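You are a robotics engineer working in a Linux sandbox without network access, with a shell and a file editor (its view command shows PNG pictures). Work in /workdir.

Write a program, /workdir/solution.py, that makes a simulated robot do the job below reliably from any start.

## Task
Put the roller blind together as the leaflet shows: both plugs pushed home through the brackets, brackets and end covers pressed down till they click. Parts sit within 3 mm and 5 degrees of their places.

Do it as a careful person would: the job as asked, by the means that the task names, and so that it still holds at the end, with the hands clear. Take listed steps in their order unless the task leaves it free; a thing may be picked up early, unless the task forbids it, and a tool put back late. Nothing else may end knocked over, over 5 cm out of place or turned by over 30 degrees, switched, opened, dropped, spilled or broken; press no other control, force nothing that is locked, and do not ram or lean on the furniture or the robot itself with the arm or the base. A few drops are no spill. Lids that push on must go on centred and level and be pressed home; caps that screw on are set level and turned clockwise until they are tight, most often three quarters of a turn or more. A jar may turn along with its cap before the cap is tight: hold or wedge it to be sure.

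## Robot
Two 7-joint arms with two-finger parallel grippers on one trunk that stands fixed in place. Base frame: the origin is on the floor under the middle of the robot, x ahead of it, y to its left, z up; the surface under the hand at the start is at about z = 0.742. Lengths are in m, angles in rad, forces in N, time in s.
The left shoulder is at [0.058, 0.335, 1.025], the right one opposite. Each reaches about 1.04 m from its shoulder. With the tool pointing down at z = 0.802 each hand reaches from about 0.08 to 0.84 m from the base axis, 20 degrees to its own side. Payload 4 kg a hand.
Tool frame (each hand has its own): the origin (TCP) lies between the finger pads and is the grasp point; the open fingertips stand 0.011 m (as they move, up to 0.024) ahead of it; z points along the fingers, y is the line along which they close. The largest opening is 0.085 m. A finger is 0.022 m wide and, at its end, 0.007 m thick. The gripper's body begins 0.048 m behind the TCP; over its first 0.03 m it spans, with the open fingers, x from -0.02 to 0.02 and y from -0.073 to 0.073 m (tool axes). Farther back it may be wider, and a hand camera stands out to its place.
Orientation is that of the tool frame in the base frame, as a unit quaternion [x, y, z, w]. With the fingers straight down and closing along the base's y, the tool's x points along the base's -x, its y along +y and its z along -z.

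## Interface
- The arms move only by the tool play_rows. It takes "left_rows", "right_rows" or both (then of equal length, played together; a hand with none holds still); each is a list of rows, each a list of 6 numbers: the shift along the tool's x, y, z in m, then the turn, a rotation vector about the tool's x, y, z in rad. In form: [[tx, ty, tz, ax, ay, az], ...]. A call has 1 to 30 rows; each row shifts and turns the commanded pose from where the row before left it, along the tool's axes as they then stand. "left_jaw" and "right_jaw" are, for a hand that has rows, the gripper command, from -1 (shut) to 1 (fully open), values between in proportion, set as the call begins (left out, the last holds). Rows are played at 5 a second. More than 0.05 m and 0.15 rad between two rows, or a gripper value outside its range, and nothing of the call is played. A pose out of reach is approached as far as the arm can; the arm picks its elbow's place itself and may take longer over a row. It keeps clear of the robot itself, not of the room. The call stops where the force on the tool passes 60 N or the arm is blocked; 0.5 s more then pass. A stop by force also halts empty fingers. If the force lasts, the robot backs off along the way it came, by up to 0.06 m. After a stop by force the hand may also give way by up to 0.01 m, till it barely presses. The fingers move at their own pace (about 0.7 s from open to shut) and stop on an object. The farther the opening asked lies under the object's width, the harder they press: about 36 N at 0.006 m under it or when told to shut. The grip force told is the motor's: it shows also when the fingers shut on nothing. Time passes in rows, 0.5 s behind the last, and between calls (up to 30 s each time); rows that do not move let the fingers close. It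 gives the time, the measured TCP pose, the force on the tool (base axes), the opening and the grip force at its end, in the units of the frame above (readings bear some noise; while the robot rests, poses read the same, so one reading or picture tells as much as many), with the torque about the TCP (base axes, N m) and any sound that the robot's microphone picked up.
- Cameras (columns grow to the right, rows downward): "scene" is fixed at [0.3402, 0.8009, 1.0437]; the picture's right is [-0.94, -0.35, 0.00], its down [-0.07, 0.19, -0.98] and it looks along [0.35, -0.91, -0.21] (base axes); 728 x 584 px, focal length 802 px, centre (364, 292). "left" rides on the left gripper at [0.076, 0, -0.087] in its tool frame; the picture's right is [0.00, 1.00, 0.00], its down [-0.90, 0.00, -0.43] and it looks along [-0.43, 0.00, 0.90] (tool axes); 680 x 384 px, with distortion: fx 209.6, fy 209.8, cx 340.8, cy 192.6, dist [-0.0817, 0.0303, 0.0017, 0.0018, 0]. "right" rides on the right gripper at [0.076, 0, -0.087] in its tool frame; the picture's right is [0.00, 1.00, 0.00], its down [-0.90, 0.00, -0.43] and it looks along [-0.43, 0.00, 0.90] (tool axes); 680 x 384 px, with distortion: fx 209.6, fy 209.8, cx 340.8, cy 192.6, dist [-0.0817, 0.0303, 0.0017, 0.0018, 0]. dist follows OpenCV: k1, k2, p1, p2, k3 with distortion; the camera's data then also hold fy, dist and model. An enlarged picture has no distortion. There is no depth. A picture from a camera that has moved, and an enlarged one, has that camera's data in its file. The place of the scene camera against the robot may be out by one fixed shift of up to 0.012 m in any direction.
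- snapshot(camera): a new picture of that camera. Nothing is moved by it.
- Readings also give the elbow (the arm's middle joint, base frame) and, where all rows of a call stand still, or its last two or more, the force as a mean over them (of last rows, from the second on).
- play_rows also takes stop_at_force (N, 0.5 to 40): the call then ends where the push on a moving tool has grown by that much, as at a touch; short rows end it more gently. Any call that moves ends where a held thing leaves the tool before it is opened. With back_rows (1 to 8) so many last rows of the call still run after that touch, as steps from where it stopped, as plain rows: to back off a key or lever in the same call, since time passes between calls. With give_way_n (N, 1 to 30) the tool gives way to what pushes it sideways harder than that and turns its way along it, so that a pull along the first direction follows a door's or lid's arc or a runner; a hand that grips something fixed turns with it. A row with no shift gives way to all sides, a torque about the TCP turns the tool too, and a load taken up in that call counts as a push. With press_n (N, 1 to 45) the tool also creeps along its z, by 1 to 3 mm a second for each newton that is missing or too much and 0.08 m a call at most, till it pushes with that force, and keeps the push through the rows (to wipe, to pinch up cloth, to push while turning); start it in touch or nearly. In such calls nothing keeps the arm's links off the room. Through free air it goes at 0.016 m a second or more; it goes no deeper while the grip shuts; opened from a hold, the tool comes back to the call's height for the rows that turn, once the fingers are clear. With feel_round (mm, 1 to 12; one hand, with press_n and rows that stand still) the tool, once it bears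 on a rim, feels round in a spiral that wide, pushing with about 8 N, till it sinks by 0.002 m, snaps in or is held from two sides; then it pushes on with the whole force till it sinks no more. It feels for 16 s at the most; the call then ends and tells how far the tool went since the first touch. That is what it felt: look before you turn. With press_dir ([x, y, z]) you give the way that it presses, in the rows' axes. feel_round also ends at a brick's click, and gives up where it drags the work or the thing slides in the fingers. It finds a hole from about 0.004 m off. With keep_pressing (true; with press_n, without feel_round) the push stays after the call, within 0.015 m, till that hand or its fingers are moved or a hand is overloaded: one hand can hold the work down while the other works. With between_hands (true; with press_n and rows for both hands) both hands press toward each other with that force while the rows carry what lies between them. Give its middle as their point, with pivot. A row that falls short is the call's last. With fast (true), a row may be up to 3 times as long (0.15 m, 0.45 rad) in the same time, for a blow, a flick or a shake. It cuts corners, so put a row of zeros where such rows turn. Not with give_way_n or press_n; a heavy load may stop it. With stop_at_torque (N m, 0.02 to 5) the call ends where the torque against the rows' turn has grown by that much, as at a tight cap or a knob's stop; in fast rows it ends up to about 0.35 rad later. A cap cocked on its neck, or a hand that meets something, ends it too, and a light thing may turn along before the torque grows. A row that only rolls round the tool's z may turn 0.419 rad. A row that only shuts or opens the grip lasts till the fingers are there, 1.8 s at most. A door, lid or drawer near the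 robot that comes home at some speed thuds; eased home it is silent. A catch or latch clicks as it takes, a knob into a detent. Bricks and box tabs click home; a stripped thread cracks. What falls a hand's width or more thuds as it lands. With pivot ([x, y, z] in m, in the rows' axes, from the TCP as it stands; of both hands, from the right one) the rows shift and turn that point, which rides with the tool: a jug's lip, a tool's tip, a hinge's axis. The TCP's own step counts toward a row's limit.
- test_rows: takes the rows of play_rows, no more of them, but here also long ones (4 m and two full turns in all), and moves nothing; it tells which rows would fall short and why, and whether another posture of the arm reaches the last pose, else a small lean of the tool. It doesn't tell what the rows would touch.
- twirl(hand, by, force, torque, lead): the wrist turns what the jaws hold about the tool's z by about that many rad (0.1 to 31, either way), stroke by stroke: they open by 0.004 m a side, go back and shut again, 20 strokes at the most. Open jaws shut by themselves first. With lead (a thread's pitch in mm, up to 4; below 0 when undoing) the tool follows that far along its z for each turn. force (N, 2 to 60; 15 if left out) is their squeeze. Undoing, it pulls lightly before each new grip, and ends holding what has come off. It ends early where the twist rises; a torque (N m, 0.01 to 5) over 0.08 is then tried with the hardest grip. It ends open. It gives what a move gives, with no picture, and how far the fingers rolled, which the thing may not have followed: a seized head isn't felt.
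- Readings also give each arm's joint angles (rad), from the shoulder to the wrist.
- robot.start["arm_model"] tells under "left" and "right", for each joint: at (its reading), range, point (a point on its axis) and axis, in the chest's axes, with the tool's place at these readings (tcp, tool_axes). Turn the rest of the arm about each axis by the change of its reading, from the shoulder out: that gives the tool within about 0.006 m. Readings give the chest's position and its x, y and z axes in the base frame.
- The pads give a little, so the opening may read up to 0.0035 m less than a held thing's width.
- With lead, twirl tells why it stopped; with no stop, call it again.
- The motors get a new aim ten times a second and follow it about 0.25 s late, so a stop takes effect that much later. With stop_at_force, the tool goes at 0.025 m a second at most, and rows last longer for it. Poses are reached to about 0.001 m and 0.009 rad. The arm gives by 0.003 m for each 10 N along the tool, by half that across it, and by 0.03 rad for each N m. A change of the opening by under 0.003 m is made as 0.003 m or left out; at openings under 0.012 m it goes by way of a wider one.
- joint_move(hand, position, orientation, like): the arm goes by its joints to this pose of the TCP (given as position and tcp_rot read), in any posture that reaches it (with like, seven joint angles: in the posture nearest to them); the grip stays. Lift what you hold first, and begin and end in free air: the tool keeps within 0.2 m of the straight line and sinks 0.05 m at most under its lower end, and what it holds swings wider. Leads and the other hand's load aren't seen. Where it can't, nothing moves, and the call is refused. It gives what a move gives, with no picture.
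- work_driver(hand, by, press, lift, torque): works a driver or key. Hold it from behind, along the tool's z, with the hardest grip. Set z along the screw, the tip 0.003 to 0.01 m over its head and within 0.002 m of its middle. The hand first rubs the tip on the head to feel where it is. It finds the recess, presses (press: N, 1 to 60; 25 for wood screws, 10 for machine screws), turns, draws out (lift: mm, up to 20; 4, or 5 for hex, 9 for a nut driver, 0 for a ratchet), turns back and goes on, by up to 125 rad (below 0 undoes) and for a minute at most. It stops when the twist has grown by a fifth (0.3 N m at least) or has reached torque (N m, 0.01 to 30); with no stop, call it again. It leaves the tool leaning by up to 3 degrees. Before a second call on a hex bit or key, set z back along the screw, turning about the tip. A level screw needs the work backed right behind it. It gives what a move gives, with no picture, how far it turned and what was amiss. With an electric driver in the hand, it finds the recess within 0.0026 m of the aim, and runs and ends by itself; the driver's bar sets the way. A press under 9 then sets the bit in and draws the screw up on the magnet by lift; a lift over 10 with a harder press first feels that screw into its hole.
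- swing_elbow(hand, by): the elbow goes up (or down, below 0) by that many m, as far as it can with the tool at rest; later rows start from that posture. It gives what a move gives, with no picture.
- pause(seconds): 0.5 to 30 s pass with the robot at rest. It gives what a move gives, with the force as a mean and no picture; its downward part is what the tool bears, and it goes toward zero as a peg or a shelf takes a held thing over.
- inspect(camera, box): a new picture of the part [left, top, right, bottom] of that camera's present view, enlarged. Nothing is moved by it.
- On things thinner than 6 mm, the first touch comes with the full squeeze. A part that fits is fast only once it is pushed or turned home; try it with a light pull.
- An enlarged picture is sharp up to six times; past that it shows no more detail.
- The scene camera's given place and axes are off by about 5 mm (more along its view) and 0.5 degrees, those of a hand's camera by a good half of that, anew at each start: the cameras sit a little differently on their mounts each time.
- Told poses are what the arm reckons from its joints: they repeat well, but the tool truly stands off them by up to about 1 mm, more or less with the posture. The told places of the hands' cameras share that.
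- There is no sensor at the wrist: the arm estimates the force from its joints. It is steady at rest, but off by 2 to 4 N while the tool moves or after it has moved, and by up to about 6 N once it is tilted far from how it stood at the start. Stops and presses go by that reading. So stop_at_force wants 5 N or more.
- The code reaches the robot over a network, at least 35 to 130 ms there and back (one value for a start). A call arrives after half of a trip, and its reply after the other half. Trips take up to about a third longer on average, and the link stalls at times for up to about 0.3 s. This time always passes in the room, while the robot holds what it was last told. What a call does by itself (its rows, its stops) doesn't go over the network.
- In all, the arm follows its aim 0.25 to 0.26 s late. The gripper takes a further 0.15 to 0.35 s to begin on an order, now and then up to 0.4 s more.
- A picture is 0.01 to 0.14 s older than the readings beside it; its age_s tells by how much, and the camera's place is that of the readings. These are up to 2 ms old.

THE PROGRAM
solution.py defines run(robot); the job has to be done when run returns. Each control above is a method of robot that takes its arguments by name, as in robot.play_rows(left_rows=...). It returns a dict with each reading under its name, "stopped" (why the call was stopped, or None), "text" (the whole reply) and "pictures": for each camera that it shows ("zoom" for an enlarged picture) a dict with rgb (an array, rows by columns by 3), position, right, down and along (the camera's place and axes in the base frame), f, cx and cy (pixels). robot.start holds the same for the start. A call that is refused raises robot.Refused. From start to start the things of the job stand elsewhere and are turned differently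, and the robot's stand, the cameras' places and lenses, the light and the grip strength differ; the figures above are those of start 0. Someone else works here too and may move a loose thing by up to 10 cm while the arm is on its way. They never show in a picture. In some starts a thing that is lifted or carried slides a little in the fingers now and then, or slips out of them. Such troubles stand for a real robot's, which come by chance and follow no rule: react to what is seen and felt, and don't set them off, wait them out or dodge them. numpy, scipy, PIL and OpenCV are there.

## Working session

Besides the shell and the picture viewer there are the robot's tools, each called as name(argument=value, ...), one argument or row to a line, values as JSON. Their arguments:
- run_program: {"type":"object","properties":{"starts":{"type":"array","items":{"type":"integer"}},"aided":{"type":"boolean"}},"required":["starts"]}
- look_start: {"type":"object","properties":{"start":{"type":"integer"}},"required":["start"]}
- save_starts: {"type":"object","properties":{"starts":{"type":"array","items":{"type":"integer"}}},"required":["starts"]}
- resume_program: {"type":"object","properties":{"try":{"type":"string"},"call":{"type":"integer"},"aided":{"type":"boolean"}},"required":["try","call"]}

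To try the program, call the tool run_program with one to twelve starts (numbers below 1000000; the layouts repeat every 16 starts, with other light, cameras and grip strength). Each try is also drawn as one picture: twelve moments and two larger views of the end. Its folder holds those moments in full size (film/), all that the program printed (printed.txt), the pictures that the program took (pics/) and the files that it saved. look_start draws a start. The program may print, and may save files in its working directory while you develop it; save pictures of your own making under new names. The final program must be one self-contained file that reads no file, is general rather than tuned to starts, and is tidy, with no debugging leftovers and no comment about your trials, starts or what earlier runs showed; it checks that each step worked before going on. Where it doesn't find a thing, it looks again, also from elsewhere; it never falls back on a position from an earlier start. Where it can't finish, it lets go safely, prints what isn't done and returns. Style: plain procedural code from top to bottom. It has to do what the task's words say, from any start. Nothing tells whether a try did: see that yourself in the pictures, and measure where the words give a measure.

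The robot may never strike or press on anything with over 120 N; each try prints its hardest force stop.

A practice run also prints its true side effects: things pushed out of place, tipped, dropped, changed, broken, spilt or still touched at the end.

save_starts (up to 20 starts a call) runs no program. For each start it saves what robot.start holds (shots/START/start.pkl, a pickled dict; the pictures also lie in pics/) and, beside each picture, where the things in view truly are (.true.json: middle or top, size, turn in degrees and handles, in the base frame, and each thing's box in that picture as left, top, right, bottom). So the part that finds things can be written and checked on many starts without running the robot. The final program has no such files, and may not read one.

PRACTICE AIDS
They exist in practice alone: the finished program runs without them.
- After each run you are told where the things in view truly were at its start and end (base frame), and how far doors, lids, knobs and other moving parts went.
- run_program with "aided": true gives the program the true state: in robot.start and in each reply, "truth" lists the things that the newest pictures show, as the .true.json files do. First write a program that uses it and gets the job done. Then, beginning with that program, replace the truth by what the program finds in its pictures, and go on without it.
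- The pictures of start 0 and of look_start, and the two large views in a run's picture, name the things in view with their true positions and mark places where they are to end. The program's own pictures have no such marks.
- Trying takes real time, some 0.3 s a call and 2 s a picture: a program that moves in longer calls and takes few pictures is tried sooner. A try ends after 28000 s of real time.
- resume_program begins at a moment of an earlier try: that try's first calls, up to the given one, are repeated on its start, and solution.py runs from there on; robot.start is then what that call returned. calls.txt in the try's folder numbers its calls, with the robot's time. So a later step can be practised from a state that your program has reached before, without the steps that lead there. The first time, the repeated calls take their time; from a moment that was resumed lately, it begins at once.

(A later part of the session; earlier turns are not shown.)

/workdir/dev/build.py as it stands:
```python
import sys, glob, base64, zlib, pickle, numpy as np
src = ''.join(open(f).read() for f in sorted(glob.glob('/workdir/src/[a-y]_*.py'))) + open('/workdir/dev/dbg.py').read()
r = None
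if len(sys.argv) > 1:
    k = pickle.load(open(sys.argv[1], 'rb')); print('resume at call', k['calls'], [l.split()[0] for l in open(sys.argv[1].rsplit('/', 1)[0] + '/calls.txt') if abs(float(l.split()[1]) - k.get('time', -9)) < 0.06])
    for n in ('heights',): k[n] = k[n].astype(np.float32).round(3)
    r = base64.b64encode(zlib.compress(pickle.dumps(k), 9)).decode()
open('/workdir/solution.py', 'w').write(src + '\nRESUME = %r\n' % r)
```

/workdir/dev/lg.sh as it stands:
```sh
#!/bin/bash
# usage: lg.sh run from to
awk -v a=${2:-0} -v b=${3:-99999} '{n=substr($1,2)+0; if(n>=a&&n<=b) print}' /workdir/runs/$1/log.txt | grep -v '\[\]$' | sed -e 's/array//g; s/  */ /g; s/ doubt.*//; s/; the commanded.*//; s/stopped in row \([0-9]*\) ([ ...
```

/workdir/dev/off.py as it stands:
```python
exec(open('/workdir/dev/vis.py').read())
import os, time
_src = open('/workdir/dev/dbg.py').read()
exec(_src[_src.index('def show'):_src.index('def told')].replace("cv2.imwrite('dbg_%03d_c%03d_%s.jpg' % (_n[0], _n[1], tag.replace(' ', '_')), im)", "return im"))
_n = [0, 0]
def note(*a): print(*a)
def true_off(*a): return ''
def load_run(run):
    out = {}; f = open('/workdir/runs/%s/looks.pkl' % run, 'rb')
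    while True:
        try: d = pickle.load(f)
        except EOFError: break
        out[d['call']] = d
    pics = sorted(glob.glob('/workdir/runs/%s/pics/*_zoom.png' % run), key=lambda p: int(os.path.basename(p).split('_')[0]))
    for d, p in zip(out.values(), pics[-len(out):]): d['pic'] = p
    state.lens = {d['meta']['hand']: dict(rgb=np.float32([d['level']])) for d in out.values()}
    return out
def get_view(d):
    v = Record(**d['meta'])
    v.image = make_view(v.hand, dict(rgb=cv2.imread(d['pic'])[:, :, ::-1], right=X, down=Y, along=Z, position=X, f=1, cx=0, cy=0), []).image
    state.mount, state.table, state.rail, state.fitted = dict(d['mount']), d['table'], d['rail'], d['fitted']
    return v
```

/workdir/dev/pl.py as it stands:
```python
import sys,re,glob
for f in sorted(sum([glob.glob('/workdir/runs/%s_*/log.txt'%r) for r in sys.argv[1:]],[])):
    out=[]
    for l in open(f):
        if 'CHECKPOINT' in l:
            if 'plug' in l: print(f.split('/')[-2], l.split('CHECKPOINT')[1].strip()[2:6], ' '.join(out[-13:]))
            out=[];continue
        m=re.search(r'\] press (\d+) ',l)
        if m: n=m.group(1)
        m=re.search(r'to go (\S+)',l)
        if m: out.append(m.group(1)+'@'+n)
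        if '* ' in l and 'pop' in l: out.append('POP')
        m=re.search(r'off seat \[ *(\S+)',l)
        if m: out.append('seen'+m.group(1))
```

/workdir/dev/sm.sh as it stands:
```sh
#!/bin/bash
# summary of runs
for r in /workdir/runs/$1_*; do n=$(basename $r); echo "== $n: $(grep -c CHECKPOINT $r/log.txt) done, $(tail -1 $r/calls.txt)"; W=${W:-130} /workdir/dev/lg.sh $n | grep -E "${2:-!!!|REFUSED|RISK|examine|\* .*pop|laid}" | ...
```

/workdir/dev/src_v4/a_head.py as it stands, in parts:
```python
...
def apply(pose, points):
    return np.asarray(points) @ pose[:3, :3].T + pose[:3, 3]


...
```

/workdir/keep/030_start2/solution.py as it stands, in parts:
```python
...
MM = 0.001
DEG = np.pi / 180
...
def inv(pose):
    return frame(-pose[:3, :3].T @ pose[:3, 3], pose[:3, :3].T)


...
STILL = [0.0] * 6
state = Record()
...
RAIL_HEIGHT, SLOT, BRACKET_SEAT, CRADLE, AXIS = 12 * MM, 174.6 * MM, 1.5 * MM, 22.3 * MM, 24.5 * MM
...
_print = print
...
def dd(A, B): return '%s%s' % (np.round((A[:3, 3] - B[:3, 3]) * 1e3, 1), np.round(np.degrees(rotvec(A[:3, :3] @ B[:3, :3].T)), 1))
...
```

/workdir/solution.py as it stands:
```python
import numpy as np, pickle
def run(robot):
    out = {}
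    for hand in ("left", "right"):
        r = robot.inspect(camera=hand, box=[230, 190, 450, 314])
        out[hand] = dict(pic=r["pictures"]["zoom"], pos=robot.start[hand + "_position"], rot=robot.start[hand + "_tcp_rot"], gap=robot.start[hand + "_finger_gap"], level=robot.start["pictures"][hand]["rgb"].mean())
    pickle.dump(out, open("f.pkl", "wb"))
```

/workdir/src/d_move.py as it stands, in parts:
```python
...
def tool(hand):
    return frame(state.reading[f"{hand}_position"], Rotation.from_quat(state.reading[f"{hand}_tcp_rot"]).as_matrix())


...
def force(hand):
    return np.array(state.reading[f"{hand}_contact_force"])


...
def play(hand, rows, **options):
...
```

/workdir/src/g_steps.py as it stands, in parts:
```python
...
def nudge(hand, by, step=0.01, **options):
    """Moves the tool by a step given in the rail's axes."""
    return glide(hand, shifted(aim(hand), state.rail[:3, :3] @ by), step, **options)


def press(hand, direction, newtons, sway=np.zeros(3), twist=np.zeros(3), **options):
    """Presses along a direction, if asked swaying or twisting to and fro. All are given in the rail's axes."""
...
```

```bash
cd /workdir; python3 dev/build.py; python3 -c "
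import ast;ast.parse(open('solution.py').read())"; python3 -m pyflakes solution.py 2>&1 | head
```

```text
python3.13: No module named pyflakes
```

run_program(
  starts=[9,13,15,21,4,14],
  aided=true,
)

```text
start 9: the program ran to its end; ended at 1056 s after 443 calls; force stops 0; side effects: none; picture: runs/035_start9/film.png
truly, at the start (base frame, m): blind rail middle [0.53, 0.008, 0.746], turned -102.0 degrees; blind roller middle [0.404, 0.052, 0.765], turned -105.0 degrees; spring plug middle [0.596, 0.278, 0.754], turned -134.0 degrees; idle plug middle [0.353, -0.157, 0.754], turned -28.0 degrees; blind bracket middle [0.703, 0.132, 0.768], turned -115.0 degrees; blind bracket middle [0.682, 0.086, 0.768], turned -115.0 degrees; end cover middle [0.632, -0.084, 0.75], turned 168.0 degrees; end cover middle [0.546, -0.287, 0.75], turned 47.0 degrees; plug rest middle [0.498, 0.281, 0.745], turned 83.0 degrees; plug rest middle [0.437, -0.237, 0.745], turned -97.0 degrees; bracket rest middle [0.693, 0.109, 0.744], turned -115.0 degrees; backup power module middle [0.404, -0.387, 0.756], turned -97.0 degrees; data module middle [0.494, -0.397, 0.756], turned -97.0 degrees
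truly, at the end (base frame, m): blind rail middle [0.532, 0.01, 0.746], turned -103.0 degrees; blind roller middle [0.532, 0.01, 0.773], turned -103.0 degrees; spring plug middle [0.566, 0.163, 0.773], turned -103.0 degrees; idle plug middle [0.495, -0.155, 0.773], turned -103.0 degrees; blind bracket middle [0.494, -0.16, 0.769], turned -103.0 degrees; end cover middle [0.571, 0.187, 0.775], turned 77.0 degrees; end cover middle [0.492, -0.166, 0.775], turned -102.0 degrees; water filter middle [0.164, 0.633, 0.792], turned -7.0 degrees; network module middle [0.395, -0.466, 0.756], turned -97.0 degrees; socket strip cover middle [0.355, -0.718, 0.755], turned -97.0 degrees; power module middle [0.484, -0.477, 0.756], turned -97.0 degrees; backup power module middle [0.404, -0.387, 0.756], turned -97.0 degrees; socket strip base middle [0.484, -0.734, 0.758], turned -97.0 degrees; data module middle [0.494, -0.397, 0.756], turned -97.0 degrees; tank lid middle [0.167, 0.784, 0.745], turned -7.0 degrees; cup grid middle [0.052, 0.616, 0.745], turned -7.0 degrees

start 13: the program ran to its end; ended at 1040 s after 451 calls; force stops 0; side effects: none; picture: runs/035_start13/film.png
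truly, at the start (base frame, m): blind rail middle [0.628, 0.11, 0.749], turned -94.0 degrees; blind roller middle [0.517, 0.069, 0.768], turned -99.0 degrees; spring plug middle [0.653, 0.379, 0.757], turned 172.0 degrees; idle plug middle [0.44, -0.201, 0.757], turned -61.0 degrees; blind bracket middle [0.724, 0.149, 0.771], turned -100.0 degrees; blind bracket middle [0.715, 0.1, 0.771], turned -100.0 degrees; end cover middle [0.71, -0.187, 0.752], turned 18.0 degrees; end cover middle [0.623, -0.163, 0.752], turned 89.0 degrees; plug rest middle [0.527, -0.187, 0.748], turned -93.0 degrees; plug rest middle [0.553, 0.334, 0.748], turned 87.0 degrees; roller rest middle [0.517, 0.069, 0.745], turned -99.0 degrees; backup power module middle [0.504, -0.339, 0.758], turned -93.0 degrees; data module middle [0.594, -0.343, 0.758], turned -93.0 degrees; switch module middle [0.684, -0.348, 0.758], turned -93.0 degrees; network module middle [0.5, -0.419, 0.758], turned -93.0 degrees; power module middle [0.59, -0.423, 0.758], turned -93.0 degrees
truly, at the end (base frame, m): blind rail middle [0.63, 0.106, 0.749], turned -94.0 degrees; blind roller middle [0.63, 0.105, 0.775], turned -94.0 degrees; idle plug middle [0.619, -0.063, 0.776], turned -94.0 degrees; blind bracket middle [0.619, -0.068, 0.771], turned -94.0 degrees; end cover middle [0.618, -0.074, 0.778], turned -94.0 degrees; end cover middle [0.642, 0.286, 0.778], turned 86.0 degrees; water filter middle [0.196, 0.663, 0.794], turned -3.0 degrees; socket strip cover middle [0.478, -0.673, 0.758], turned -93.0 degrees; cup grid middle [0.085, 0.638, 0.747], turned -3.0 degrees; network module middle [0.5, -0.419, 0.758], turned -93.0 degrees; tank lid middle [0.188, 0.813, 0.747], turned -3.0 degrees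; water tank middle [0.084, 0.818, 0.802], turned -3.0 degrees; backup power module middle [0.504, -0.339, 0.758], turned -93.0 degrees; power module middle [0.59, -0.423, 0.758], turned -93.0 degrees; socket strip base middle [0.607, -0.679, 0.76], turned -93.0 degrees; drip tray middle [-0.015, 0.643, 0.751], turned -3.0 degrees

start 15: the program ran to its end; ended at 1109 s after 457 calls; force stops 0; side effects: none; picture: runs/035_start15/film.png
truly, at the start (base frame, m): blind rail middle [0.561, 0.209, 0.739], turned -88.0 degrees; blind roller middle [0.443, 0.171, 0.758], turned -83.0 degrees; spring plug middle [0.692, 0.471, 0.747], turned -19.0 degrees; idle plug middle [0.654, -0.068, 0.747], turned 77.0 degrees; blind bracket middle [0.684, 0.293, 0.761], turned -57.0 degrees; blind bracket middle [0.711, 0.251, 0.761], turned -57.0 degrees; end cover middle [0.665, 0.085, 0.743], turned -63.0 degrees; end cover middle [0.748, 0.043, 0.743], turned 115.0 degrees; plug rest middle [0.51, -0.062, 0.738], turned -87.0 degrees; backup power module middle [0.504, -0.215, 0.749], turned -87.0 degrees; plug rest middle [0.479, 0.459, 0.738], turned 93.0 degrees; roller rest middle [0.443, 0.171, 0.736], turned -83.0 degrees; data module middle [0.594, -0.21, 0.749], turned -87.0 degrees; network module middle [0.509, -0.295, 0.749], turned -87.0 degrees; switch module middle [0.684, -0.204, 0.749], turned -87.0 degrees; power module middle [0.599, -0.289, 0.749], turned -87.0 degrees
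truly, at the end (base frame, m): blind rail middle [0.561, 0.211, 0.739], turned -88.0 degrees; blind roller middle [0.561, 0.211, 0.765], turned -88.0 degrees; spring plug middle [0.555, 0.367, 0.766], turned -88.0 degrees; idle plug middle [0.567, 0.042, 0.766], turned -87.0 degrees; blind bracket middle [0.568, 0.037, 0.761], turned -88.0 degrees; end cover middle [0.555, 0.392, 0.768], turned 91.0 degrees; end cover middle [0.568, 0.031, 0.768], turned -88.0 degrees; socket strip cover middle [0.514, -0.55, 0.748], turned -87.0 degrees; plug rest middle [0.479, 0.459, 0.738], turned 93.0 degrees; network module middle [0.509, -0.295, 0.749], turned -87.0 degrees; socket strip base middle [0.644, -0.542, 0.75], turned -87.0 degrees; screw rest middle [0.53, -0.824, 0.738], turned -87.0 degrees; cup grid middle [-0.019, 0.711, 0.738], turned 3.0 degrees
Trying again: the cover slipped out of the fingers

start 21: the program ran to its end; ended at 1358 s after 563 calls; force stops 0; side effects: none; picture: runs/035_start21/film.png
truly, at the start (base frame, m): blind rail middle [0.547, 0.1, 0.752], turned -103.0 degrees; blind roller middle [0.416, 0.09, 0.771], turned -104.0 degrees; spring plug middle [0.537, 0.363, 0.76], turned -75.0 degrees; idle plug middle [0.638, -0.155, 0.76], turned -55.0 degrees; blind bracket middle [0.714, 0.211, 0.774], turned -119.0 degrees; blind bracket middle [0.69, 0.167, 0.774], turned -119.0 degrees; end cover middle [0.69, 0.072, 0.768], turned -103.0 degrees; end cover middle [0.648, 0.001, 0.755], turned 114.0 degrees; plug rest middle [0.472, 0.375, 0.751], turned 85.0 degrees; roller rest middle [0.416, 0.09, 0.748], turned -104.0 degrees; plug rest middle [0.43, -0.145, 0.751], turned -95.0 degrees; bracket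 rest middle [0.702, 0.189, 0.749], turned -119.0 degrees; backup power module middle [0.403, -0.296, 0.761], turned -95.0 degrees; data module middle [0.493, -0.303, 0.761], turned -95.0 degrees
truly, at the end (base frame, m): blind rail middle [0.549, 0.102, 0.752], turned -103.0 degrees; blind roller middle [0.549, 0.101, 0.778], turned -102.0 degrees; spring plug middle [0.583, 0.254, 0.779], turned -103.0 degrees; idle plug middle [0.512, -0.064, 0.779], turned -103.0 degrees; blind bracket middle [0.511, -0.069, 0.774], turned -103.0 degrees; end cover middle [0.588, 0.278, 0.781], turned 77.0 degrees; end cover middle [0.509, -0.075, 0.781], turned -102.0 degrees; socket strip cover middle [0.366, -0.629, 0.761], turned -95.0 degrees; water filter middle [0.126, 0.715, 0.797], turned -5.0 degrees; socket strip base middle [0.496, -0.639, 0.763], turned -95.0 degrees; network module middle [0.397, -0.375, 0.761], turned -95.0 degrees; power module middle [0.486, -0.383, 0.761], turned -95.0 degrees; plug rest middle [0.472, 0.375, 0.751], turned 85.0 degrees; backup power module middle [0.403, -0.296, 0.761], turned -95.0 degrees; cup grid middle [0.014, 0.694, 0.75], turned -5.0 degrees; screen module middle [0.576, -0.39, 0.761], turned -95.0 degrees
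Trying again: the idle plug slipped out of the fingers
Trying again: the rail is not to be seen
Trying again: the rail is not to be seen
Trying again: the fingers missed the cover
Trying again: the rail is not to be seen

start 4: the program ran to its end; ended at 1106 s after 472 calls; force stops 0; side effects: none; picture: runs/035_start4/film.png
truly, at the start (base frame, m): blind rail middle [0.528, 0.101, 0.743], turned -90.0 degrees; blind roller middle [0.326, 0.065, 0.756], turned -85.0 degrees; spring plug middle [0.538, 0.362, 0.75], turned 152.0 degrees; idle plug middle [0.403, -0.097, 0.751], turned -8.0 degrees; blind bracket middle [0.64, 0.172, 0.765], turned -89.0 degrees; blind bracket middle [0.641, 0.122, 0.765], turned -89.0 degrees; end cover middle [0.639, 0.028, 0.746], turned 154.0 degrees; end cover middle [0.621, -0.193, 0.746], turned 54.0 degrees; plug rest middle [0.399, 0.356, 0.741], turned 93.0 degrees; roller rest middle [0.392, 0.101, 0.739], turned -87.0 degrees; plug rest middle [0.425, -0.165, 0.741], turned -87.0 degrees; bracket rest middle [0.64, 0.147, 0.74], turned -89.0 degrees; roller blind leaflet middle [0.811, 0.117, 0.866], turned -89.0 degrees; backup power module middle [0.418, -0.318, 0.752], turned -87.0 degrees
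truly, at the end (base frame, m): blind rail middle [0.527, 0.094, 0.743], turned -89.0 degrees; blind roller middle [0.528, 0.094, 0.769], turned -89.0 degrees; spring plug middle [0.525, 0.25, 0.769], turned -89.0 degrees; idle plug middle [0.53, -0.075, 0.769], turned -89.0 degrees; blind bracket middle [0.525, 0.269, 0.765], turned -90.0 degrees; blind bracket middle [0.53, -0.08, 0.765], turned -89.0 degrees; end cover middle [0.525, 0.275, 0.771], turned -89.0 degrees; end cover middle [0.53, -0.087, 0.771], turned -90.0 degrees; socket strip cover middle [0.425, -0.653, 0.751], turned -87.0 degrees; network module middle [0.422, -0.398, 0.752], turned -87.0 degrees; plug rest middle [0.399, 0.356, 0.741], turned 93.0 degrees; socket strip base middle [0.554, -0.647, 0.754], turned -87.0 degrees; power module middle [0.512, -0.393, 0.752], turned -87.0 degrees; backup power module middle [0.418, -0.318, 0.752], turned -87.0 degrees; water filter middle [0.011, 0.648, 0.788], turned 3.0 degrees; data module middle [0.508, -0.314, 0.752], turned -87.0 degrees
Trying again: the cover is not where it was

start 14: the program ran to its end; ended at 1052 s after 430 calls; force stops 0; side effects: none; picture: runs/035_start14/film.png
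truly, at the start (base frame, m): blind rail middle [0.595, 0.145, 0.745], turned 88.0 degrees; blind roller middle [0.484, 0.181, 0.764], turned -79.0 degrees; spring plug middle [0.413, 0.519, 0.753], turned -119.0 degrees; idle plug middle [0.419, -0.176, 0.754], turned 66.0 degrees; blind bracket middle [0.684, 0.278, 0.767], turned -84.0 degrees; blind bracket middle [0.69, 0.229, 0.767], turned -84.0 degrees; end cover middle [0.687, 0.07, 0.749], turned -140.0 degrees; end cover middle [0.724, -0.031, 0.749], turned 57.0 degrees; plug rest middle [0.457, 0.423, 0.744], turned 98.0 degrees; plug rest middle [0.5, -0.116, 0.744], turned -92.0 degrees; backup power module middle [0.48, -0.268, 0.755], turned -92.0 degrees; roller rest middle [0.484, 0.181, 0.742], turned -79.0 degrees; data module middle [0.57, -0.271, 0.755], turned -92.0 degrees; network module middle [0.477, -0.348, 0.755], turned -92.0 degrees; bracket rest middle [0.687, 0.253, 0.743], turned -84.0 degrees
truly, at the end (base frame, m): blind rail middle [0.595, 0.141, 0.745], turned 89.0 degrees; blind roller middle [0.595, 0.14, 0.772], turned -91.0 degrees; spring plug middle [0.598, 0.297, 0.773], turned -91.0 degrees; idle plug middle [0.592, -0.029, 0.772], turned -91.0 degrees; blind bracket middle [0.592, -0.033, 0.768], turned -91.0 degrees; end cover middle [0.599, 0.322, 0.774], turned 89.0 degrees; end cover middle [0.592, -0.04, 0.774], turned -91.0 degrees; socket strip cover middle [0.46, -0.603, 0.754], turned -92.0 degrees; plug rest middle [0.457, 0.423, 0.744], turned 98.0 degrees; network module middle [0.477, -0.348, 0.755], turned -92.0 degrees; cup grid middle [0.042, 0.701, 0.744], turned -2.0 degrees; socket strip base middle [0.59, -0.607, 0.757], turned -92.0 degrees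; power module middle [0.567, -0.351, 0.755], turned -92.0 degrees; screw rest middle [0.451, -0.878, 0.745], turned -92.0 degrees; tank lid middle [0.142, 0.878, 0.744], turned -2.0 degrees; backup power module middle [0.48, -0.268, 0.755], turned -92.0 degrees
```

```bash
cd /workdir; cp -r runs/035_start21 runs/035_start4 keep/; N=22 dev/sm.sh 035 '!!!|RISK|examine|\* .*pop|fingers|tip touch'; python3 dev/pl.py 035
```

```text
== 035_start13: 7 done, 449 1039.7 s snapshot
[15 47s] fingers left 0.88 [-2.5 0.5 -1.2] [-0. -0. 0.]
[32 86s] fingers right 0.84 [ 0.2 -1.2 1. ] [-0. -0. 0.]
[218 510s] * play_rows heard: pop
[240 571s] tip touch [ 0.2 -0.3 -19.2][ 0. -0.1 -0. ] F [-2. -1.5 4.5] gap 0.0 heard: snap
[251 598s] examine idle plug 0.75 0.55 [ 444.2 -207.4 759. ] [118.6 14.6 -0. ] true[ 0.5 0.4 -0. ]
[281 664s] RISK left room 0.070 low 0.071 arm 0.109 2 [631.7 107.6 879.4] [-90. -19.3 169.4]
[395 911s] RISK right room 0.038 low 0.052 arm 0.568 2 [ 687.7 -187.1 879.4] [ 30.4 -65.1 179.8]
== 035_start14: 7 done, 430 1052.1 s snapshot
[15 46s] fingers left 0.89 [-0.9 1.1 -3.8] [ 0. 0. -0.]
[32 85s] fingers right 0.9 [ 2.1 -1.4 -4.7] [-0. -0. 0.]
[216 530s] * play_rows heard: pop
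[236 586s] tip touch [ 1.3 -0.5 -19.2][ 0. 0. -0.1] F [ 0.3 -1.2 4.6] gap 0.0
== 035_start15: 7 done, 455 1109.2 s snapshot
[15 46s] fingers left 0.89 [-1. 0.2 2.3] [-0. -0. 0.]
[34 89s] fingers right 0.84 [-2.7 1.2 3.3] [ 0. -0. -0.]
[58 189s] examine bracket 0.86 0.74 [684.1 293.2 742.8] [-56.5 -0.1 -0. ] true[0. 0.2 4.5]
[385 909s] !!! Trying again: the cover slipped out of the fingers
[410 988s] examine cover 0.91 0.81 [709.7 235.3 754.6] [ 55. 89.9 -70.8] true[-0.3 0.3 -0.4]
== 035_start21: 7 done, 563 1358.3 s snapshot
[16 50s] fingers left 0.89 [-0.9 1.1 -1.2] [-0. 0. 0.]
[30 87s] fingers right 0.84 [ 2.7 -0.3 -1.3] [ 0. 0. -0.]
[85 235s] RISK right room -0.003 low 0.155 arm 0.199 2 [ 300. -570. 993.5] [ 0. -8.6 180. ]
[260 604s] * play_rows heard: pop
[282 658s] tip touch [ 1. 0.1 -19.9][-0.1 0.1 -0.3] F [-2.1 -0.6 4.1] gap 0.0
[297 704s] !!! Trying again: the idle plug slipped out of the fingers
[313 735s] !!! Trying again: the rail is not to be seen
[325 770s] !!! Trying again: the rail is not to be seen
[409 960s] examine cover 0.76 0.62 [690.3 71.3 768.1] [76.6 -0.3 -0.3] true[ 0.3 -0.7 0.1]
[468 1122s] !!! Trying again: the fingers missed the cover
[483 1153s] !!! Trying again: the rail is not to be seen
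== 035_start4: 7 done, 471 1105.9 s snapshot
[15 47s] fingers left 0.88 [-2.5 -1.2 -1.2] [ 0. 0. -0.]
[33 88s] fingers right 0.87 [-2.1 -2.6 -1. ] [-0. 0. 0.]
[214 507s] * play_rows heard: pop
[234 562s] tip touch [ 0.5 0.1 -19.7][ 0.1 -0.1 -0.1] F [ 0.4 -0.5 4.6] gap 0.0
[312 734s] !!! Trying again: the cover is not where it was
== 035_start9: 7 done, 443 1056.1 s snapshot
[17 52s] fingers left 0.85 [ 4.7 -5. -1.7] [-0. -0. 0.]
[35 93s] fingers right 0.92 [-1.4 -2. 0.2] [-0. -0. 0.]
[64 197s] RISK right room 0.069 low 0.122 arm 0.031 2 [390.5 197.5 877.1] [ 34. -52.1 -174.8]
[87 236s] RISK right room 0.033 low 0.120 arm 0.053 1 [ 300. -570. 987.1] [ 0. -8.6 180. ]
[227 522s] * play_rows heard: pop
[248 580s] tip touch [ 0.6 -0.2 -18.7][ 0. 0.2 -0.2] F [-1.2 1.7 7.2] gap 0.0
[284 650s] RISK left room 0.103 low 0.107 arm 0.104 2 [534.5 7.6 877.1] [-95.4 -18.4 158.9]
035_start13 spri 46.1@13 28.7@13 15.7@13 1.2@13 POP 0.1@13 0.1@13 seen0.4
035_start13 idle 19.3@13 11.4@13 4.3@13 0.2@13 -1.0@13 -1.0@13 seen0.2
035_start14 spri 46.5@13 37.0@13 27.3@13 17.6@13 8.3@13 3.6@13 POP 0.0@13 -0.2@13 seen0.4
035_start14 idle 18.9@13 11.6@13 3.7@13 -1.1@13 -1.0@13 seen0.2
035_start15 spri 46.6@13 41.1@13 32.0@13 24.7@13 17.0@13 9.3@13 3.8@13 0.2@13 -0.8@13 -0.8@15 seen-0.2
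035_start15 idle 19.0@13 8.3@13 -0.0@13 0.0@13 seen0.3
035_start21 spri 46.8@13 42.8@13 34.1@15 25.0@15 17.7@15 9.1@15 5.6@15 2.9@15 POP -0.6@15 -1.3@15 -1.3@17 seen0.3
035_start21 idle 18.4@13 12.5@13 5.6@13 1.8@13 -1.2@13 -1.8@13 -1.6@15 seen0.4
035_start4 spri 44.8@13 34.3@13 25.5@13 14.5@13 5.6@13 -0.4@13 POP -0.5@13 seen0.3
035_start4 idle 9.5@17 7.4@17 6.3@17 5.2@17 4.5@17 3.6@19 2.4@21 0.7@21 -0.3@21 -1.2@21 -1.5@21 -1.6@21 seen0.2
035_start9 spri 37.5@15 31.3@15 26.3@15 19.9@15 13.7@15 8.0@15 5.4@15 3.0@15 2.4@15 POP -1.0@17 -1.3@17 seen0.4
035_start9 idle 18.5@13 12.0@13 7.0@13 1.8@13 -1.1@13 -1.9@13 -1.6@15 seen0.1
```

```bash
cd /workdir; W=150 dev/lg.sh 035_start14 196 245;  sed -n '204,212p' runs/035_start14/calls.txt; cat > /tmp/x.py <<'E'
def truth2():
    T = state.robot.snapshot(camera="scene")["truth"]
    _print('      ', *['%s %s t%s' % (t['name'][-6:], (apply(inv(state.rail), t['centre']) * 1e3).round(0), t.get('tilt')) for t in T if t['name'][:5] in ('blind', 'sprin')])
def experiment():
    hand, other, end = "left", "right", -1
    s, o = tool(hand), tool(other); R = inv(state.rail)
    span = lambda: end * (tool(hand) - tool(other))[:3, 3] @ state.rail[:3, 0]
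    at_home = span() - 0.052; left = 0.052
    pivot = apply(inv(s) @ state.rail, (end * (SLOT + 0.052), 0, AXIS)) * [1, 0, 1]
    truth2()
    for k in range(8):
        press(hand, X, 13, twist=X * np.clip(left / (3 * MM) * DEG, 1.5 * DEG, 6 * DEG), pivot=pivot.tolist())
        left = span() - at_home
        _print('%.1f' % (left * 1e3), dd(R @ tool(hand), R @ s), dd(R @ tool(other), R @ o), force(hand), force(other), state.reading['left_wrist_torque'], state.reading['right_wrist_torque'], state.clicks)
        if k > 3: truth2()
E
python3 dev/e5.py 035_start14 3 205 /tmp/x.py
```

```text
[197 491s] fit 0.80 0.83 rail [-0.2 -0.4 -0.3][-0. -0. -0.1] ERR rail [ 1.3 0.6 -0.1] part [-0.5 0. -0.1] tilt 78
[197 491s] held [-0.4 -0.1 0.4][-0.1 -0.2 0.1]
[205 508s] fed F [ 1.4 -2.3 -1.3] gap 38.8
[205 508s] [-52.5 -0.03 0.12]
[207 512s] down [-0.4 -0.2 -1.3][0. 0.1 0.1] F [-0.2 -1.6 1.3] gap 65.9
[208 514s] grip [-0.8 -0.2 -1.2][0.1 0.2 0.3] F [-1.6 0.5 1.4] gap 43.5
[210 517s] press 13 F [3.7 8.4 0.1] gap 38.8
[210 517s] to go 46.5 [ -2.3 -10.3 -0.5]
[211 519s] press 13 F [ 3.3 8.8 -0.7] gap 38.8
[211 519s] to go 37.0 [ -1.4 -11.1 0.6]
[212 521s] press 13 F [ 4.2 9.2 -2.4] gap 38.8
[212 521s] to go 27.3 [ -2. -10.5 -1.4]
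[213 523s] press 13 F [ 4.1 8.3 -2.6] gap 38.8
[213 523s] to go 17.6 [ -2.8 -11.2 1.3]
[214 525s] press 13 F [ 4.6 9.6 -1.7] gap 38.8
[214 525s] to go 8.3 [ -2.6 -10.2 0.6]
[215 528s] press 13 F [ 3.7 11.9 -2.3] gap 38.8
[215 528s] to go 3.6 [ -2.6 -11.2 0.9]
[216 530s] * play_rows heard: pop
[216 530s] press 13 F [ 3.8 12.8 -1.1] gap 38.8 heard: pop
[216 530s] to go 0.0 [ -4.3 -13.4 1.8]
[217 532s] press 13 F [ 3.9 12.7 -0.7] gap 38.8
[217 532s] to go -0.2 [ -4.6 -13.6 2. ]
[218 534s] press 1 F [2.1 2.1 0.2] gap 38.8
[219 536s] press 1 F [ 2.7 1.5 -1.1] gap 38.8
[232 568s] fit 0.82 0.79 rail [3. 0.4 1.6][0. 0. 0.8] ERR rail [-0.3 2.5 1.5] part [ 0.4 -1.5 -1.2] tilt 78
[232 568s] off seat [ 0.4 -0.1 0.5][-0.4 0.4 0.1] clicks 1
[236 586s] tip touch [ 1.3 -0.5 -19.2][ 0. 0. -0.1] F [ 0.3 -1.2 4.6] gap 0.0
[237 588s] * play_rows heard: snap
[237 588s] press 16 F [-0.7 -0.8 17.7] gap 0.0 heard: snap
[238 590s] press 2 F [ 1. -1.4 0.8] gap 0.0
[239 592s] CHECKPOINT ('spring plug', -1)
[243 603s] refind idle plug right 0.79 [ 0.8 0.2 -0.2][-0.2 -0.1 0. ] true[-0.4 0.3 1. ]
[243 603s] plan idle plug right [2] cost 0.19 None
204 505.9 s play_rows
205 507.9 s play_rows
206 508.9 s play_rows
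207 511.7 s play_rows
208 513.5 s play_rows
209 514.5 s play_rows
210 516.6 s play_rows
211 518.8 s play_rows
212 521.0 s play_rows
resume at call 172 ['171']
```

resume_program(
  try="035_start14",
  call=209,
  aided=true,
)

```text
start 14: the program ran to its end; ended at 533 s after 13 calls; force stops 0; side effects: blind roller is still touched; blind spring plug is still touched; picture: runs/036_start14/film.png
truly, at the start (base frame, m): blind rail middle [0.595, 0.145, 0.745], turned 88.0 degrees; blind roller middle [0.484, 0.181, 0.764], turned -79.0 degrees; spring plug middle [0.413, 0.519, 0.753], turned -119.0 degrees; idle plug middle [0.419, -0.176, 0.754], turned 66.0 degrees; blind bracket middle [0.684, 0.278, 0.767], turned -84.0 degrees; blind bracket middle [0.69, 0.229, 0.767], turned -84.0 degrees; end cover middle [0.687, 0.07, 0.749], turned -140.0 degrees; end cover middle [0.724, -0.031, 0.749], turned 57.0 degrees; plug rest middle [0.457, 0.423, 0.744], turned 98.0 degrees; plug rest middle [0.5, -0.116, 0.744], turned -92.0 degrees; backup power module middle [0.48, -0.268, 0.755], turned -92.0 degrees; roller rest middle [0.484, 0.181, 0.742], turned -79.0 degrees; data module middle [0.57, -0.271, 0.755], turned -92.0 degrees; network module middle [0.477, -0.348, 0.755], turned -92.0 degrees; bracket rest middle [0.687, 0.253, 0.743], turned -84.0 degrees
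truly, at the end (base frame, m): blind rail middle [0.597, 0.136, 0.745], turned 89.0 degrees; blind roller middle [0.598, 0.136, 0.772], turned -91.0 degrees; spring plug middle [0.601, 0.291, 0.774], turned -91.0 degrees; idle plug middle [0.419, -0.176, 0.754], turned 66.0 degrees; blind bracket middle [0.601, 0.31, 0.769], turned -91.0 degrees; blind bracket middle [0.594, -0.039, 0.768], turned -91.0 degrees; end cover middle [0.687, 0.07, 0.749], turned -140.0 degrees; end cover middle [0.724, -0.031, 0.749], turned 57.0 degrees; bracket rest middle [0.687, 0.253, 0.743], turned -84.0 degrees; roller rest middle [0.484, 0.181, 0.742], turned -79.0 degrees; plug rest middle [0.457, 0.423, 0.744], turned 98.0 degrees; plug rest middle [0.5, -0.116, 0.744], turned -92.0 degrees; roller blind leaflet middle [0.934, 0.181, 0.869], turned -98.0 degrees; data module middle [0.57, -0.271, 0.755], turned -92.0 degrees; switch module middle [0.66, -0.274, 0.755], turned -92.0 degrees; backup power module middle [0.48, -0.268, 0.755], turned -92.0 degrees
       d rail [-1.  0. -3.] t0 roller [-1.  0. 25.] t12 g plug [-209.   -1.   25.] t78 racket [-176.   -1.   20.] t0 racket [173.   0.  20.] t0
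45.5 [13.5  0.9  0.5][0.1 0.7 0.7] [ 6.9  2.  -1.1][-0.2  0.1  0. ] [ 2.9  8.6 -1.3] [-2.7 -9.8 -0.2] [0.68, 0.39, 0.24] [0.2, -0.08, 0.21] 2
33.6 [25.6  0.8  0.5][0.5 0.9 0.8] [ 7.1  2.2 -1. ][ 0.2 -0.   0.1] [ 3.6  8.4 -2.2] [ -2.3 -10.8   0.7] [0.68, 0.19, 0.16] [0.14, -0.02, 0.43] 2
24.3 [35.2  0.5  0.3][0.5 0.6 0.8] [ 7.5  2.1 -0.7][ 0.1 -0.3  0.2] [ 1.8  8.5 -1.2] [ -1.6 -11.1  -0.6] [0.43, 0.26, 0.14] [0.17, 0.09, 0.42] 2
15.3 [44.2  0.7  0.2][0.3 0.4 0.8] [ 7.5  2.1 -1. ][ 0.1 -0.3  0.2] [ 4.8  8.3 -1.1] [ -2.3 -10.3   1. ] [0.65, 0.3, 0.12] [-0.03, 0.06, 0.35] 2
7.4 [51.7  0.3  0.2][0.1 0.4 0.9] [ 7.1  2.1 -1. ][ 0.1 -0.3  0.2] [ 5.3  9.8 -2.1] [ -2.9 -10.6   0.1] [0.54, 0.52, 0.0] [0.1, -0.05, 0.51] 2
       d rail [ 7.  2. -2.] t0 roller [ 6.  1. 24.] t12 g plug [-158.    1.   25.] t78 racket [-168.    0.   20.] t0 racket [181.   3.  20.] t0
3.1 [56.6  0.5 -0. ][0.2 0.5 0.9] [ 7.7  2.2 -1.2][ 0.1 -0.3  0.2] [ 4.4 10.5 -1.8] [ -2.6 -12.    0. ] [0.47, 0.37, 0.2] [0.08, -0.08, 0.45] 2
       d rail [ 7.  1. -2.] t0 roller [ 7.  1. 24.] t12 g plug [-153.    1.   25.] t78 racket [-167.    0.   20.] t0 racket [182.   4.  20.] t0
-0.3 [60.5  0.3 -0.1][0.4 0.3 0.8] [ 8.2  1.9 -1.4][ 0.1 -0.3  0.3] [ 3.4 10.3 -0.6] [ -2.1 -12.1   1.1] [0.5, 0.35, 0.13] [0.08, 0.06, 0.64] 2
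       d rail [ 8.  1. -3.] t0 roller [ 7.  2. 24.] t12 g plug [-149.    1.   25.] t78 racket [-167.    0.   20.] t0 racket [182.   4.  20.] t0
-1.2 [62.2  0.3  0.7][0.4 0.5 1.2] [ 9.   2.7 -1. ][ 0.1 -0.1  0.3] [ 3.3 12.   0.1] [ -2.2 -14.   -0.1] [0.51, 0.17, 0.18] [0.18, 0.0, 0.58] 1
       d rail [ 8.  1. -3.] t0 roller [ 8.  2. 24.] t12 g plug [-147.    1.   26.] t78 racket [-166.    0.   21.] t1 racket [183.   4.  20.] t0
```

```bash
cd /workdir; cat > /tmp/x0.py <<'E'
def truth2():
    T = state.robot.snapshot(camera="scene")["truth"]
    _print('      ', *['%s %s t%s' % (t['name'][-6:], (apply(inv(state.rail), t['centre']) * 1e3).round(0), t.get('tilt')) for t in T if t['name'][:5] in ('blind', 'sprin')])
def experiment():
    hand, other, end = "left", "right", -1
    s, o = tool(hand), tool(other); R = inv(state.rail)
    span = lambda: end * (tool(hand) - tool(other))[:3, 3] @ state.rail[:3, 0]
    at_home = span() - TOGO
    pivot = (apply(inv(s) @ state.rail, (end * (SLOT + TOGO), 0, AXIS)) * [1, 0, 1]).tolist()
    def rep(tag):
        _print(tag, '%.1f' % ((span() - at_home) * 1e3), dd(R @ tool(hand), R @ s), dd(R @ tool(other), R @ o)[:17], force(hand), force(other), state.clicks)
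        return state.clicks < 2
E
cat /tmp/x0.py - > /tmp/x.py <<'E'
    for n in (13, 13, 15, 15, 17, 17, 19):
        press(hand, X, n)
        if rep(n): break
    truth2()
TOGO = 0.0036
E
python3 dev/e5.py 035_start14 3 205 /tmp/x.py
```

```text
resume at call 172 ['171']
```

resume_program(
  try="035_start14",
  call=215,
  aided=true,
)

```text
start 14: the program ran to its end; ended at 539 s after 6 calls; force stops 0; side effects: blind roller is still touched; blind spring plug is still touched; picture: runs/037_start14/film.png
truly, at the start (base frame, m): blind rail middle [0.595, 0.145, 0.745], turned 88.0 degrees; blind roller middle [0.484, 0.181, 0.764], turned -79.0 degrees; spring plug middle [0.413, 0.519, 0.753], turned -119.0 degrees; idle plug middle [0.419, -0.176, 0.754], turned 66.0 degrees; blind bracket middle [0.684, 0.278, 0.767], turned -84.0 degrees; blind bracket middle [0.69, 0.229, 0.767], turned -84.0 degrees; end cover middle [0.687, 0.07, 0.749], turned -140.0 degrees; end cover middle [0.724, -0.031, 0.749], turned 57.0 degrees; plug rest middle [0.457, 0.423, 0.744], turned 98.0 degrees; plug rest middle [0.5, -0.116, 0.744], turned -92.0 degrees; backup power module middle [0.48, -0.268, 0.755], turned -92.0 degrees; roller rest middle [0.484, 0.181, 0.742], turned -79.0 degrees; data module middle [0.57, -0.271, 0.755], turned -92.0 degrees; network module middle [0.477, -0.348, 0.755], turned -92.0 degrees; bracket rest middle [0.687, 0.253, 0.743], turned -84.0 degrees
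truly, at the end (base frame, m): blind rail middle [0.598, 0.134, 0.745], turned 89.0 degrees; blind roller middle [0.598, 0.134, 0.772], turned -91.0 degrees; spring plug middle [0.601, 0.289, 0.774], turned -91.0 degrees; idle plug middle [0.419, -0.176, 0.754], turned 66.0 degrees; blind bracket middle [0.601, 0.308, 0.769], turned -91.0 degrees; blind bracket middle [0.594, -0.041, 0.768], turned -91.0 degrees; end cover middle [0.687, 0.07, 0.749], turned -140.0 degrees; end cover middle [0.724, -0.031, 0.749], turned 57.0 degrees; bracket rest middle [0.687, 0.253, 0.743], turned -84.0 degrees; roller rest middle [0.484, 0.181, 0.742], turned -79.0 degrees; plug rest middle [0.457, 0.423, 0.744], turned 98.0 degrees; plug rest middle [0.5, -0.116, 0.744], turned -92.0 degrees; roller blind leaflet middle [0.934, 0.181, 0.869], turned -98.0 degrees; data module middle [0.57, -0.271, 0.755], turned -92.0 degrees; backup power module middle [0.48, -0.268, 0.755], turned -92.0 degrees
13 3.5 [ 0.2  0.1 -0. ][0.2 0.  0. ] [0.1 0.1 0.1][0.  [ 3.6 12.9 -2.4] [ -2.6 -11.2   0.3] 2
13 3.4 [ 0.3  0.1 -0. ][0.2 0.  0. ] [0.1 0.1 0.1][0.  [ 3.6 12.8 -2.4] [ -2.8 -11.3   0.2] 2
15 3.1 [ 1.6  0.  -0.2][0.1 0.1 0.2] [1.1 0.1 0.1][0.  [ 4.2 13.9 -3.5] [ -3.3 -13.6   0.1] 2
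15 -0.2 [ 4.6 -0.7 -0.3][ 0.2 -0.1  0.2] [ 0.8 -0.1  0.1][ [ 5.2 11.2 -4.3] [ -3.4 -13.5  -1.4] 2
17 -0.8 [ 7.1 -0.2  0.6][0.5 0.3 0.4] [2.7 0.9 0.2][-0. [ 5.2 16.5 -2.2] [ -4.3 -16.4   2.1] 1
       d rail [10.  3. -3.] t0 roller [10.  3. 24.] t12 g plug [-145.    1.   26.] t77 racket [-164.    0.   21.] t1 racket [185.   4.  20.] t0
```

```bash
cd /workdir; cat /tmp/x0.py - > /tmp/x.py <<'E'
    play(hand, [np.r_[-2 * MM * s[2, :3], 0, 0, 0].tolist(), STILL]); rep('down'); truth2()
    for n in (15, 15, 15, 17, 17, 19, 21):
        press(hand, X, n, twist=1.5 * DEG * X, pivot=pivot)
        if rep(n): break
    truth2()
TOGO = 0.0036
E
python3 dev/e5.py 035_start14 3 205 /tmp/x.py
```

```text
resume at call 172 ['171']
```

resume_program(
  try="035_start14",
  call=215,
  aided=true,
)

```text
start 14: the program ran to its end; ended at 531 s after 4 calls; force stops 0; side effects: blind roller is still touched; blind spring plug is still touched; picture: runs/038_start14/film.png
truly, at the start (base frame, m): blind rail middle [0.595, 0.145, 0.745], turned 88.0 degrees; blind roller middle [0.484, 0.181, 0.764], turned -79.0 degrees; spring plug middle [0.413, 0.519, 0.753], turned -119.0 degrees; idle plug middle [0.419, -0.176, 0.754], turned 66.0 degrees; blind bracket middle [0.684, 0.278, 0.767], turned -84.0 degrees; blind bracket middle [0.69, 0.229, 0.767], turned -84.0 degrees; end cover middle [0.687, 0.07, 0.749], turned -140.0 degrees; end cover middle [0.724, -0.031, 0.749], turned 57.0 degrees; plug rest middle [0.457, 0.423, 0.744], turned 98.0 degrees; plug rest middle [0.5, -0.116, 0.744], turned -92.0 degrees; backup power module middle [0.48, -0.268, 0.755], turned -92.0 degrees; roller rest middle [0.484, 0.181, 0.742], turned -79.0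 degrees; data module middle [0.57, -0.271, 0.755], turned -92.0 degrees; network module middle [0.477, -0.348, 0.755], turned -92.0 degrees; bracket rest middle [0.687, 0.253, 0.743], turned -84.0 degrees
truly, at the end (base frame, m): blind rail middle [0.597, 0.136, 0.745], turned 89.0 degrees; blind roller middle [0.598, 0.136, 0.772], turned -91.0 degrees; spring plug middle [0.601, 0.291, 0.772], turned -91.0 degrees; idle plug middle [0.419, -0.176, 0.754], turned 66.0 degrees; blind bracket middle [0.602, 0.31, 0.767], turned -91.0 degrees; blind bracket middle [0.593, -0.039, 0.768], turned -92.0 degrees; end cover middle [0.687, 0.07, 0.749], turned -140.0 degrees; end cover middle [0.724, -0.031, 0.749], turned 57.0 degrees; bracket rest middle [0.687, 0.253, 0.743], turned -84.0 degrees; roller rest middle [0.484, 0.181, 0.742], turned -79.0 degrees; plug rest middle [0.457, 0.423, 0.744], turned 98.0 degrees; plug rest middle [0.5, -0.116, 0.744], turned -92.0 degrees; roller blind leaflet middle [0.934, 0.181, 0.869], turned -98.0 degrees; data module middle [0.57, -0.271, 0.755], turned -92.0 degrees; backup power module middle [0.48, -0.268, 0.755], turned -92.0 degrees
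down 3.4 [ 0.2 -0.1 -0. ][ 0.2 -0.   0.2] [0.  0.  0.1][0.  [ 2.5 12.   1.4] [ -2.  -11.   -0.4] 2
       d rail [ 8.  1. -3.] t0 roller [ 7.  1. 24.] t12 g plug [-152.    1.   25.] t78 racket [-167.    0.   20.] t0 racket [182.   3.  20.] t0
15 -0.7 [ 4.7  0.1 -0.6][0.3 0.  0.1] [ 0.4  0.3 -0.5][ [ 3.6 14.7  0.3] [ -4.  -13.3  -1.4] 1
       d rail [ 8.  1. -3.] t0 roller [ 8.  1. 24.] t12 g plug [-147.    1.   24.] t78 racket [-166.    1.   19.] t0 racket [183.   3.  20.] t0
```

```bash
cd /workdir; cat /tmp/x0.py - > /tmp/x.py <<'E'
    for n in (13, 13, 15, 15, 15, 16):
        press(hand, X, n)
        if span() - at_home < 0.001: break
    if rep(n): return
    for n in (1, 1): press(hand, X, n)
    if rep('unloaded'): return
    truth2()
    for a in (2, 6, 12):
        press(hand, X, 1, twist=a * DEG * X, pivot=pivot)
        if rep('twist %d' % a): return
    for ax in (X, Y, Z):
        for d in (3, -6, 3):
            nudge(other, ax * d * MM, 0.001)
            if rep('move %s' % (ax * d)): return truth2()
            if d < 0: truth2()
TOGO = 0.0036
E
python3 dev/e5.py 035_start14 3 205 /tmp/x.py
```

```text
resume at call 172 ['171']
```

resume_program(
  try="035_start14",
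  call=215,
  aided=true,
)

```text
start 14: the program ran to its end; ended at 564 s after 22 calls; force stops 0; side effects: blind roller is still touched; blind spring plug is still touched; picture: runs/039_start14/film.png
truly, at the start (base frame, m): blind rail middle [0.595, 0.145, 0.745], turned 88.0 degrees; blind roller middle [0.484, 0.181, 0.764], turned -79.0 degrees; spring plug middle [0.413, 0.519, 0.753], turned -119.0 degrees; idle plug middle [0.419, -0.176, 0.754], turned 66.0 degrees; blind bracket middle [0.684, 0.278, 0.767], turned -84.0 degrees; blind bracket middle [0.69, 0.229, 0.767], turned -84.0 degrees; end cover middle [0.687, 0.07, 0.749], turned -140.0 degrees; end cover middle [0.724, -0.031, 0.749], turned 57.0 degrees; plug rest middle [0.457, 0.423, 0.744], turned 98.0 degrees; plug rest middle [0.5, -0.116, 0.744], turned -92.0 degrees; backup power module middle [0.48, -0.268, 0.755], turned -92.0 degrees; roller rest middle [0.484, 0.181, 0.742], turned -79.0 degrees; data module middle [0.57, -0.271, 0.755], turned -92.0 degrees; network module middle [0.477, -0.348, 0.755], turned -92.0 degrees; bracket rest middle [0.687, 0.253, 0.743], turned -84.0 degrees
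truly, at the end (base frame, m): blind rail middle [0.595, 0.145, 0.745], turned 88.0 degrees; blind roller middle [0.596, 0.145, 0.773], turned -92.0 degrees; spring plug middle [0.6, 0.301, 0.773], turned -92.0 degrees; idle plug middle [0.419, -0.176, 0.754], turned 66.0 degrees; blind bracket middle [0.6, 0.319, 0.768], turned -92.0 degrees; blind bracket middle [0.591, -0.03, 0.768], turned -92.0 degrees; end cover middle [0.687, 0.07, 0.749], turned -140.0 degrees; end cover middle [0.724, -0.031, 0.749], turned 57.0 degrees; roller rest middle [0.484, 0.181, 0.742], turned -79.0 degrees; bracket rest middle [0.687, 0.253, 0.743], turned -84.0 degrees; plug rest middle [0.457, 0.423, 0.744], turned 98.0 degrees; plug rest middle [0.5, -0.116, 0.744], turned -92.0 degrees; roller blind leaflet middle [0.934, 0.181, 0.869], turned -98.0 degrees; data module middle [0.57, -0.271, 0.755], turned -92.0 degrees; backup power module middle [0.48, -0.268, 0.755], turned -92.0 degrees
15 -0.2 [ 4.6 -0.7 -0.3][ 0.2 -0.1  0.2] [ 0.8 -0.1  0.1][ [ 5.2 11.2 -4.3] [ -3.4 -13.5  -1.4] 2
unloaded -0.5 [-2.2 -1.4 -0.1][ 0.3 -0.4 -0.4] [-6.3 -1.4 -0.1][ [ 2.7  1.7 -1.5] [-1.5 -4.3 -2. ] 2
       d rail [ 2.  0. -3.] t0 roller [ 1.  0. 24.] t12 g plug [-154.   -0.   25.] t78 racket [-173.   -1.   20.] t0 racket [176.   1.  20.] t0
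twist 2 -0.4 [-3.5 -1.3 -0.4][ 0.1 -0.7 -0.4] [-7.5 -1.8  0.2][ [ 0.6 -0.5 -2.2] [-1.7 -3.2 -2.7] 2
twist 6 -0.5 [-3.3 -1.6  0.1][ 0.3 -0.7 -0.5] [-7.3 -2.   0.6][ [1.6 2.4 1. ] [-2.5 -3.3 -2.8] 2
twist 12 -0.4 [-4.7 -0.9 -0.3][ 0.  -0.8 -0.4] [-8.6 -2.3  1.1][ [ 3.   0.  -0.6] [-0.7 -2.3 -2.9] 2
move [3. 0. 0.] 0.9 [-3.6 -1.3 -0.4][ 0.3 -0.8 -0.6] [-6.2 -2.1  0.8][ [ 4.1 -3.1 -0.6] [-1.7  1.7 -4.2] 2
move [-6. -0. -0.] -0.2 [-5.9 -1.1 -0.5][ 0.3 -0.8 -0.4] [-9.7 -1.6  0.3][ [ 4.1  0.1 -0.8] [-1.9 -4.6 -1.6] 2
       d rail [-2. -1. -3.] t0 roller [-3.  0. 25.] t12 g plug [-158.   -0.   25.] t78 racket [-176.   -1.   20.] t0 racket [172.   0.  20.] t0
move [3. 0. 0.] -0.2 [-5.  -1.2 -0.6][ 0.3 -0.7 -0.5] [-8.8 -1.8  0.4][ [ 3.8 -0.3 -0.7] [-1.1 -1.3 -2.7] 2
move [0. 3. 0.] -0.1 [-5.1 -0.3 -0.5][ 0.3 -0.8 -0.2] [-8.8  0.   0.8][ [ 5.5 -0.1 -0.6] [-3.9 -1.2 -2.4] 2
move [-0. -6. -0.] -0.5 [-4.5 -1.8 -0.5][ 0.3 -0.8 -0.3] [-8.6 -3.4  0.8][ [ 3.  -1.2 -0.2] [ 1.6 -1.2 -2.3] 2
       d rail [-1. -1. -3.] t0 roller [-1. -2. 25.] t12 g plug [-157.   -1.   25.] t78 racket [-175.   -1.   20.] t0
move [0. 3. 0.] -0.5 [-4.7 -1.4 -0.4][ 0.3 -0.8 -0.5] [-8.7 -2.1  0.8][ [ 3.8 -0.9 -0.6] [-1.3 -0.9 -3.1] 2
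move [0. 0. 3.] -0.2 [-4.3 -1.4 -0.2][ 0.3 -0.8 -0.5] [-8.1 -1.8  2.2][ [ 4.1 -2.  -0.4] [-1.5 -0.3 -5.7] 2
move [-0. -0. -6.] -0.4 [-4.7 -1.4 -0.4][ 0.3 -0.6 -0.3] [-8.7 -1.5 -0.3][ [ 5.  -1.6 -1.7] [-1.9 -2.5  0.5] 2
       d rail [-1. -1. -3.] t0 roller [-2.  0. 24.] t12 g plug [-157.   -0.   25.] t78 racket [-175.   -1.   20.] t0 racket [173.   0.  20.] t0
move [0. 0. 3.] -0.4 [-4.5 -1.5 -0.4][ 0.3 -0.6 -0.5] [-8.5 -1.7  0.2][ [ 4.2 -1.5 -1. ] [-1.7 -0.7 -1.8] 2
```

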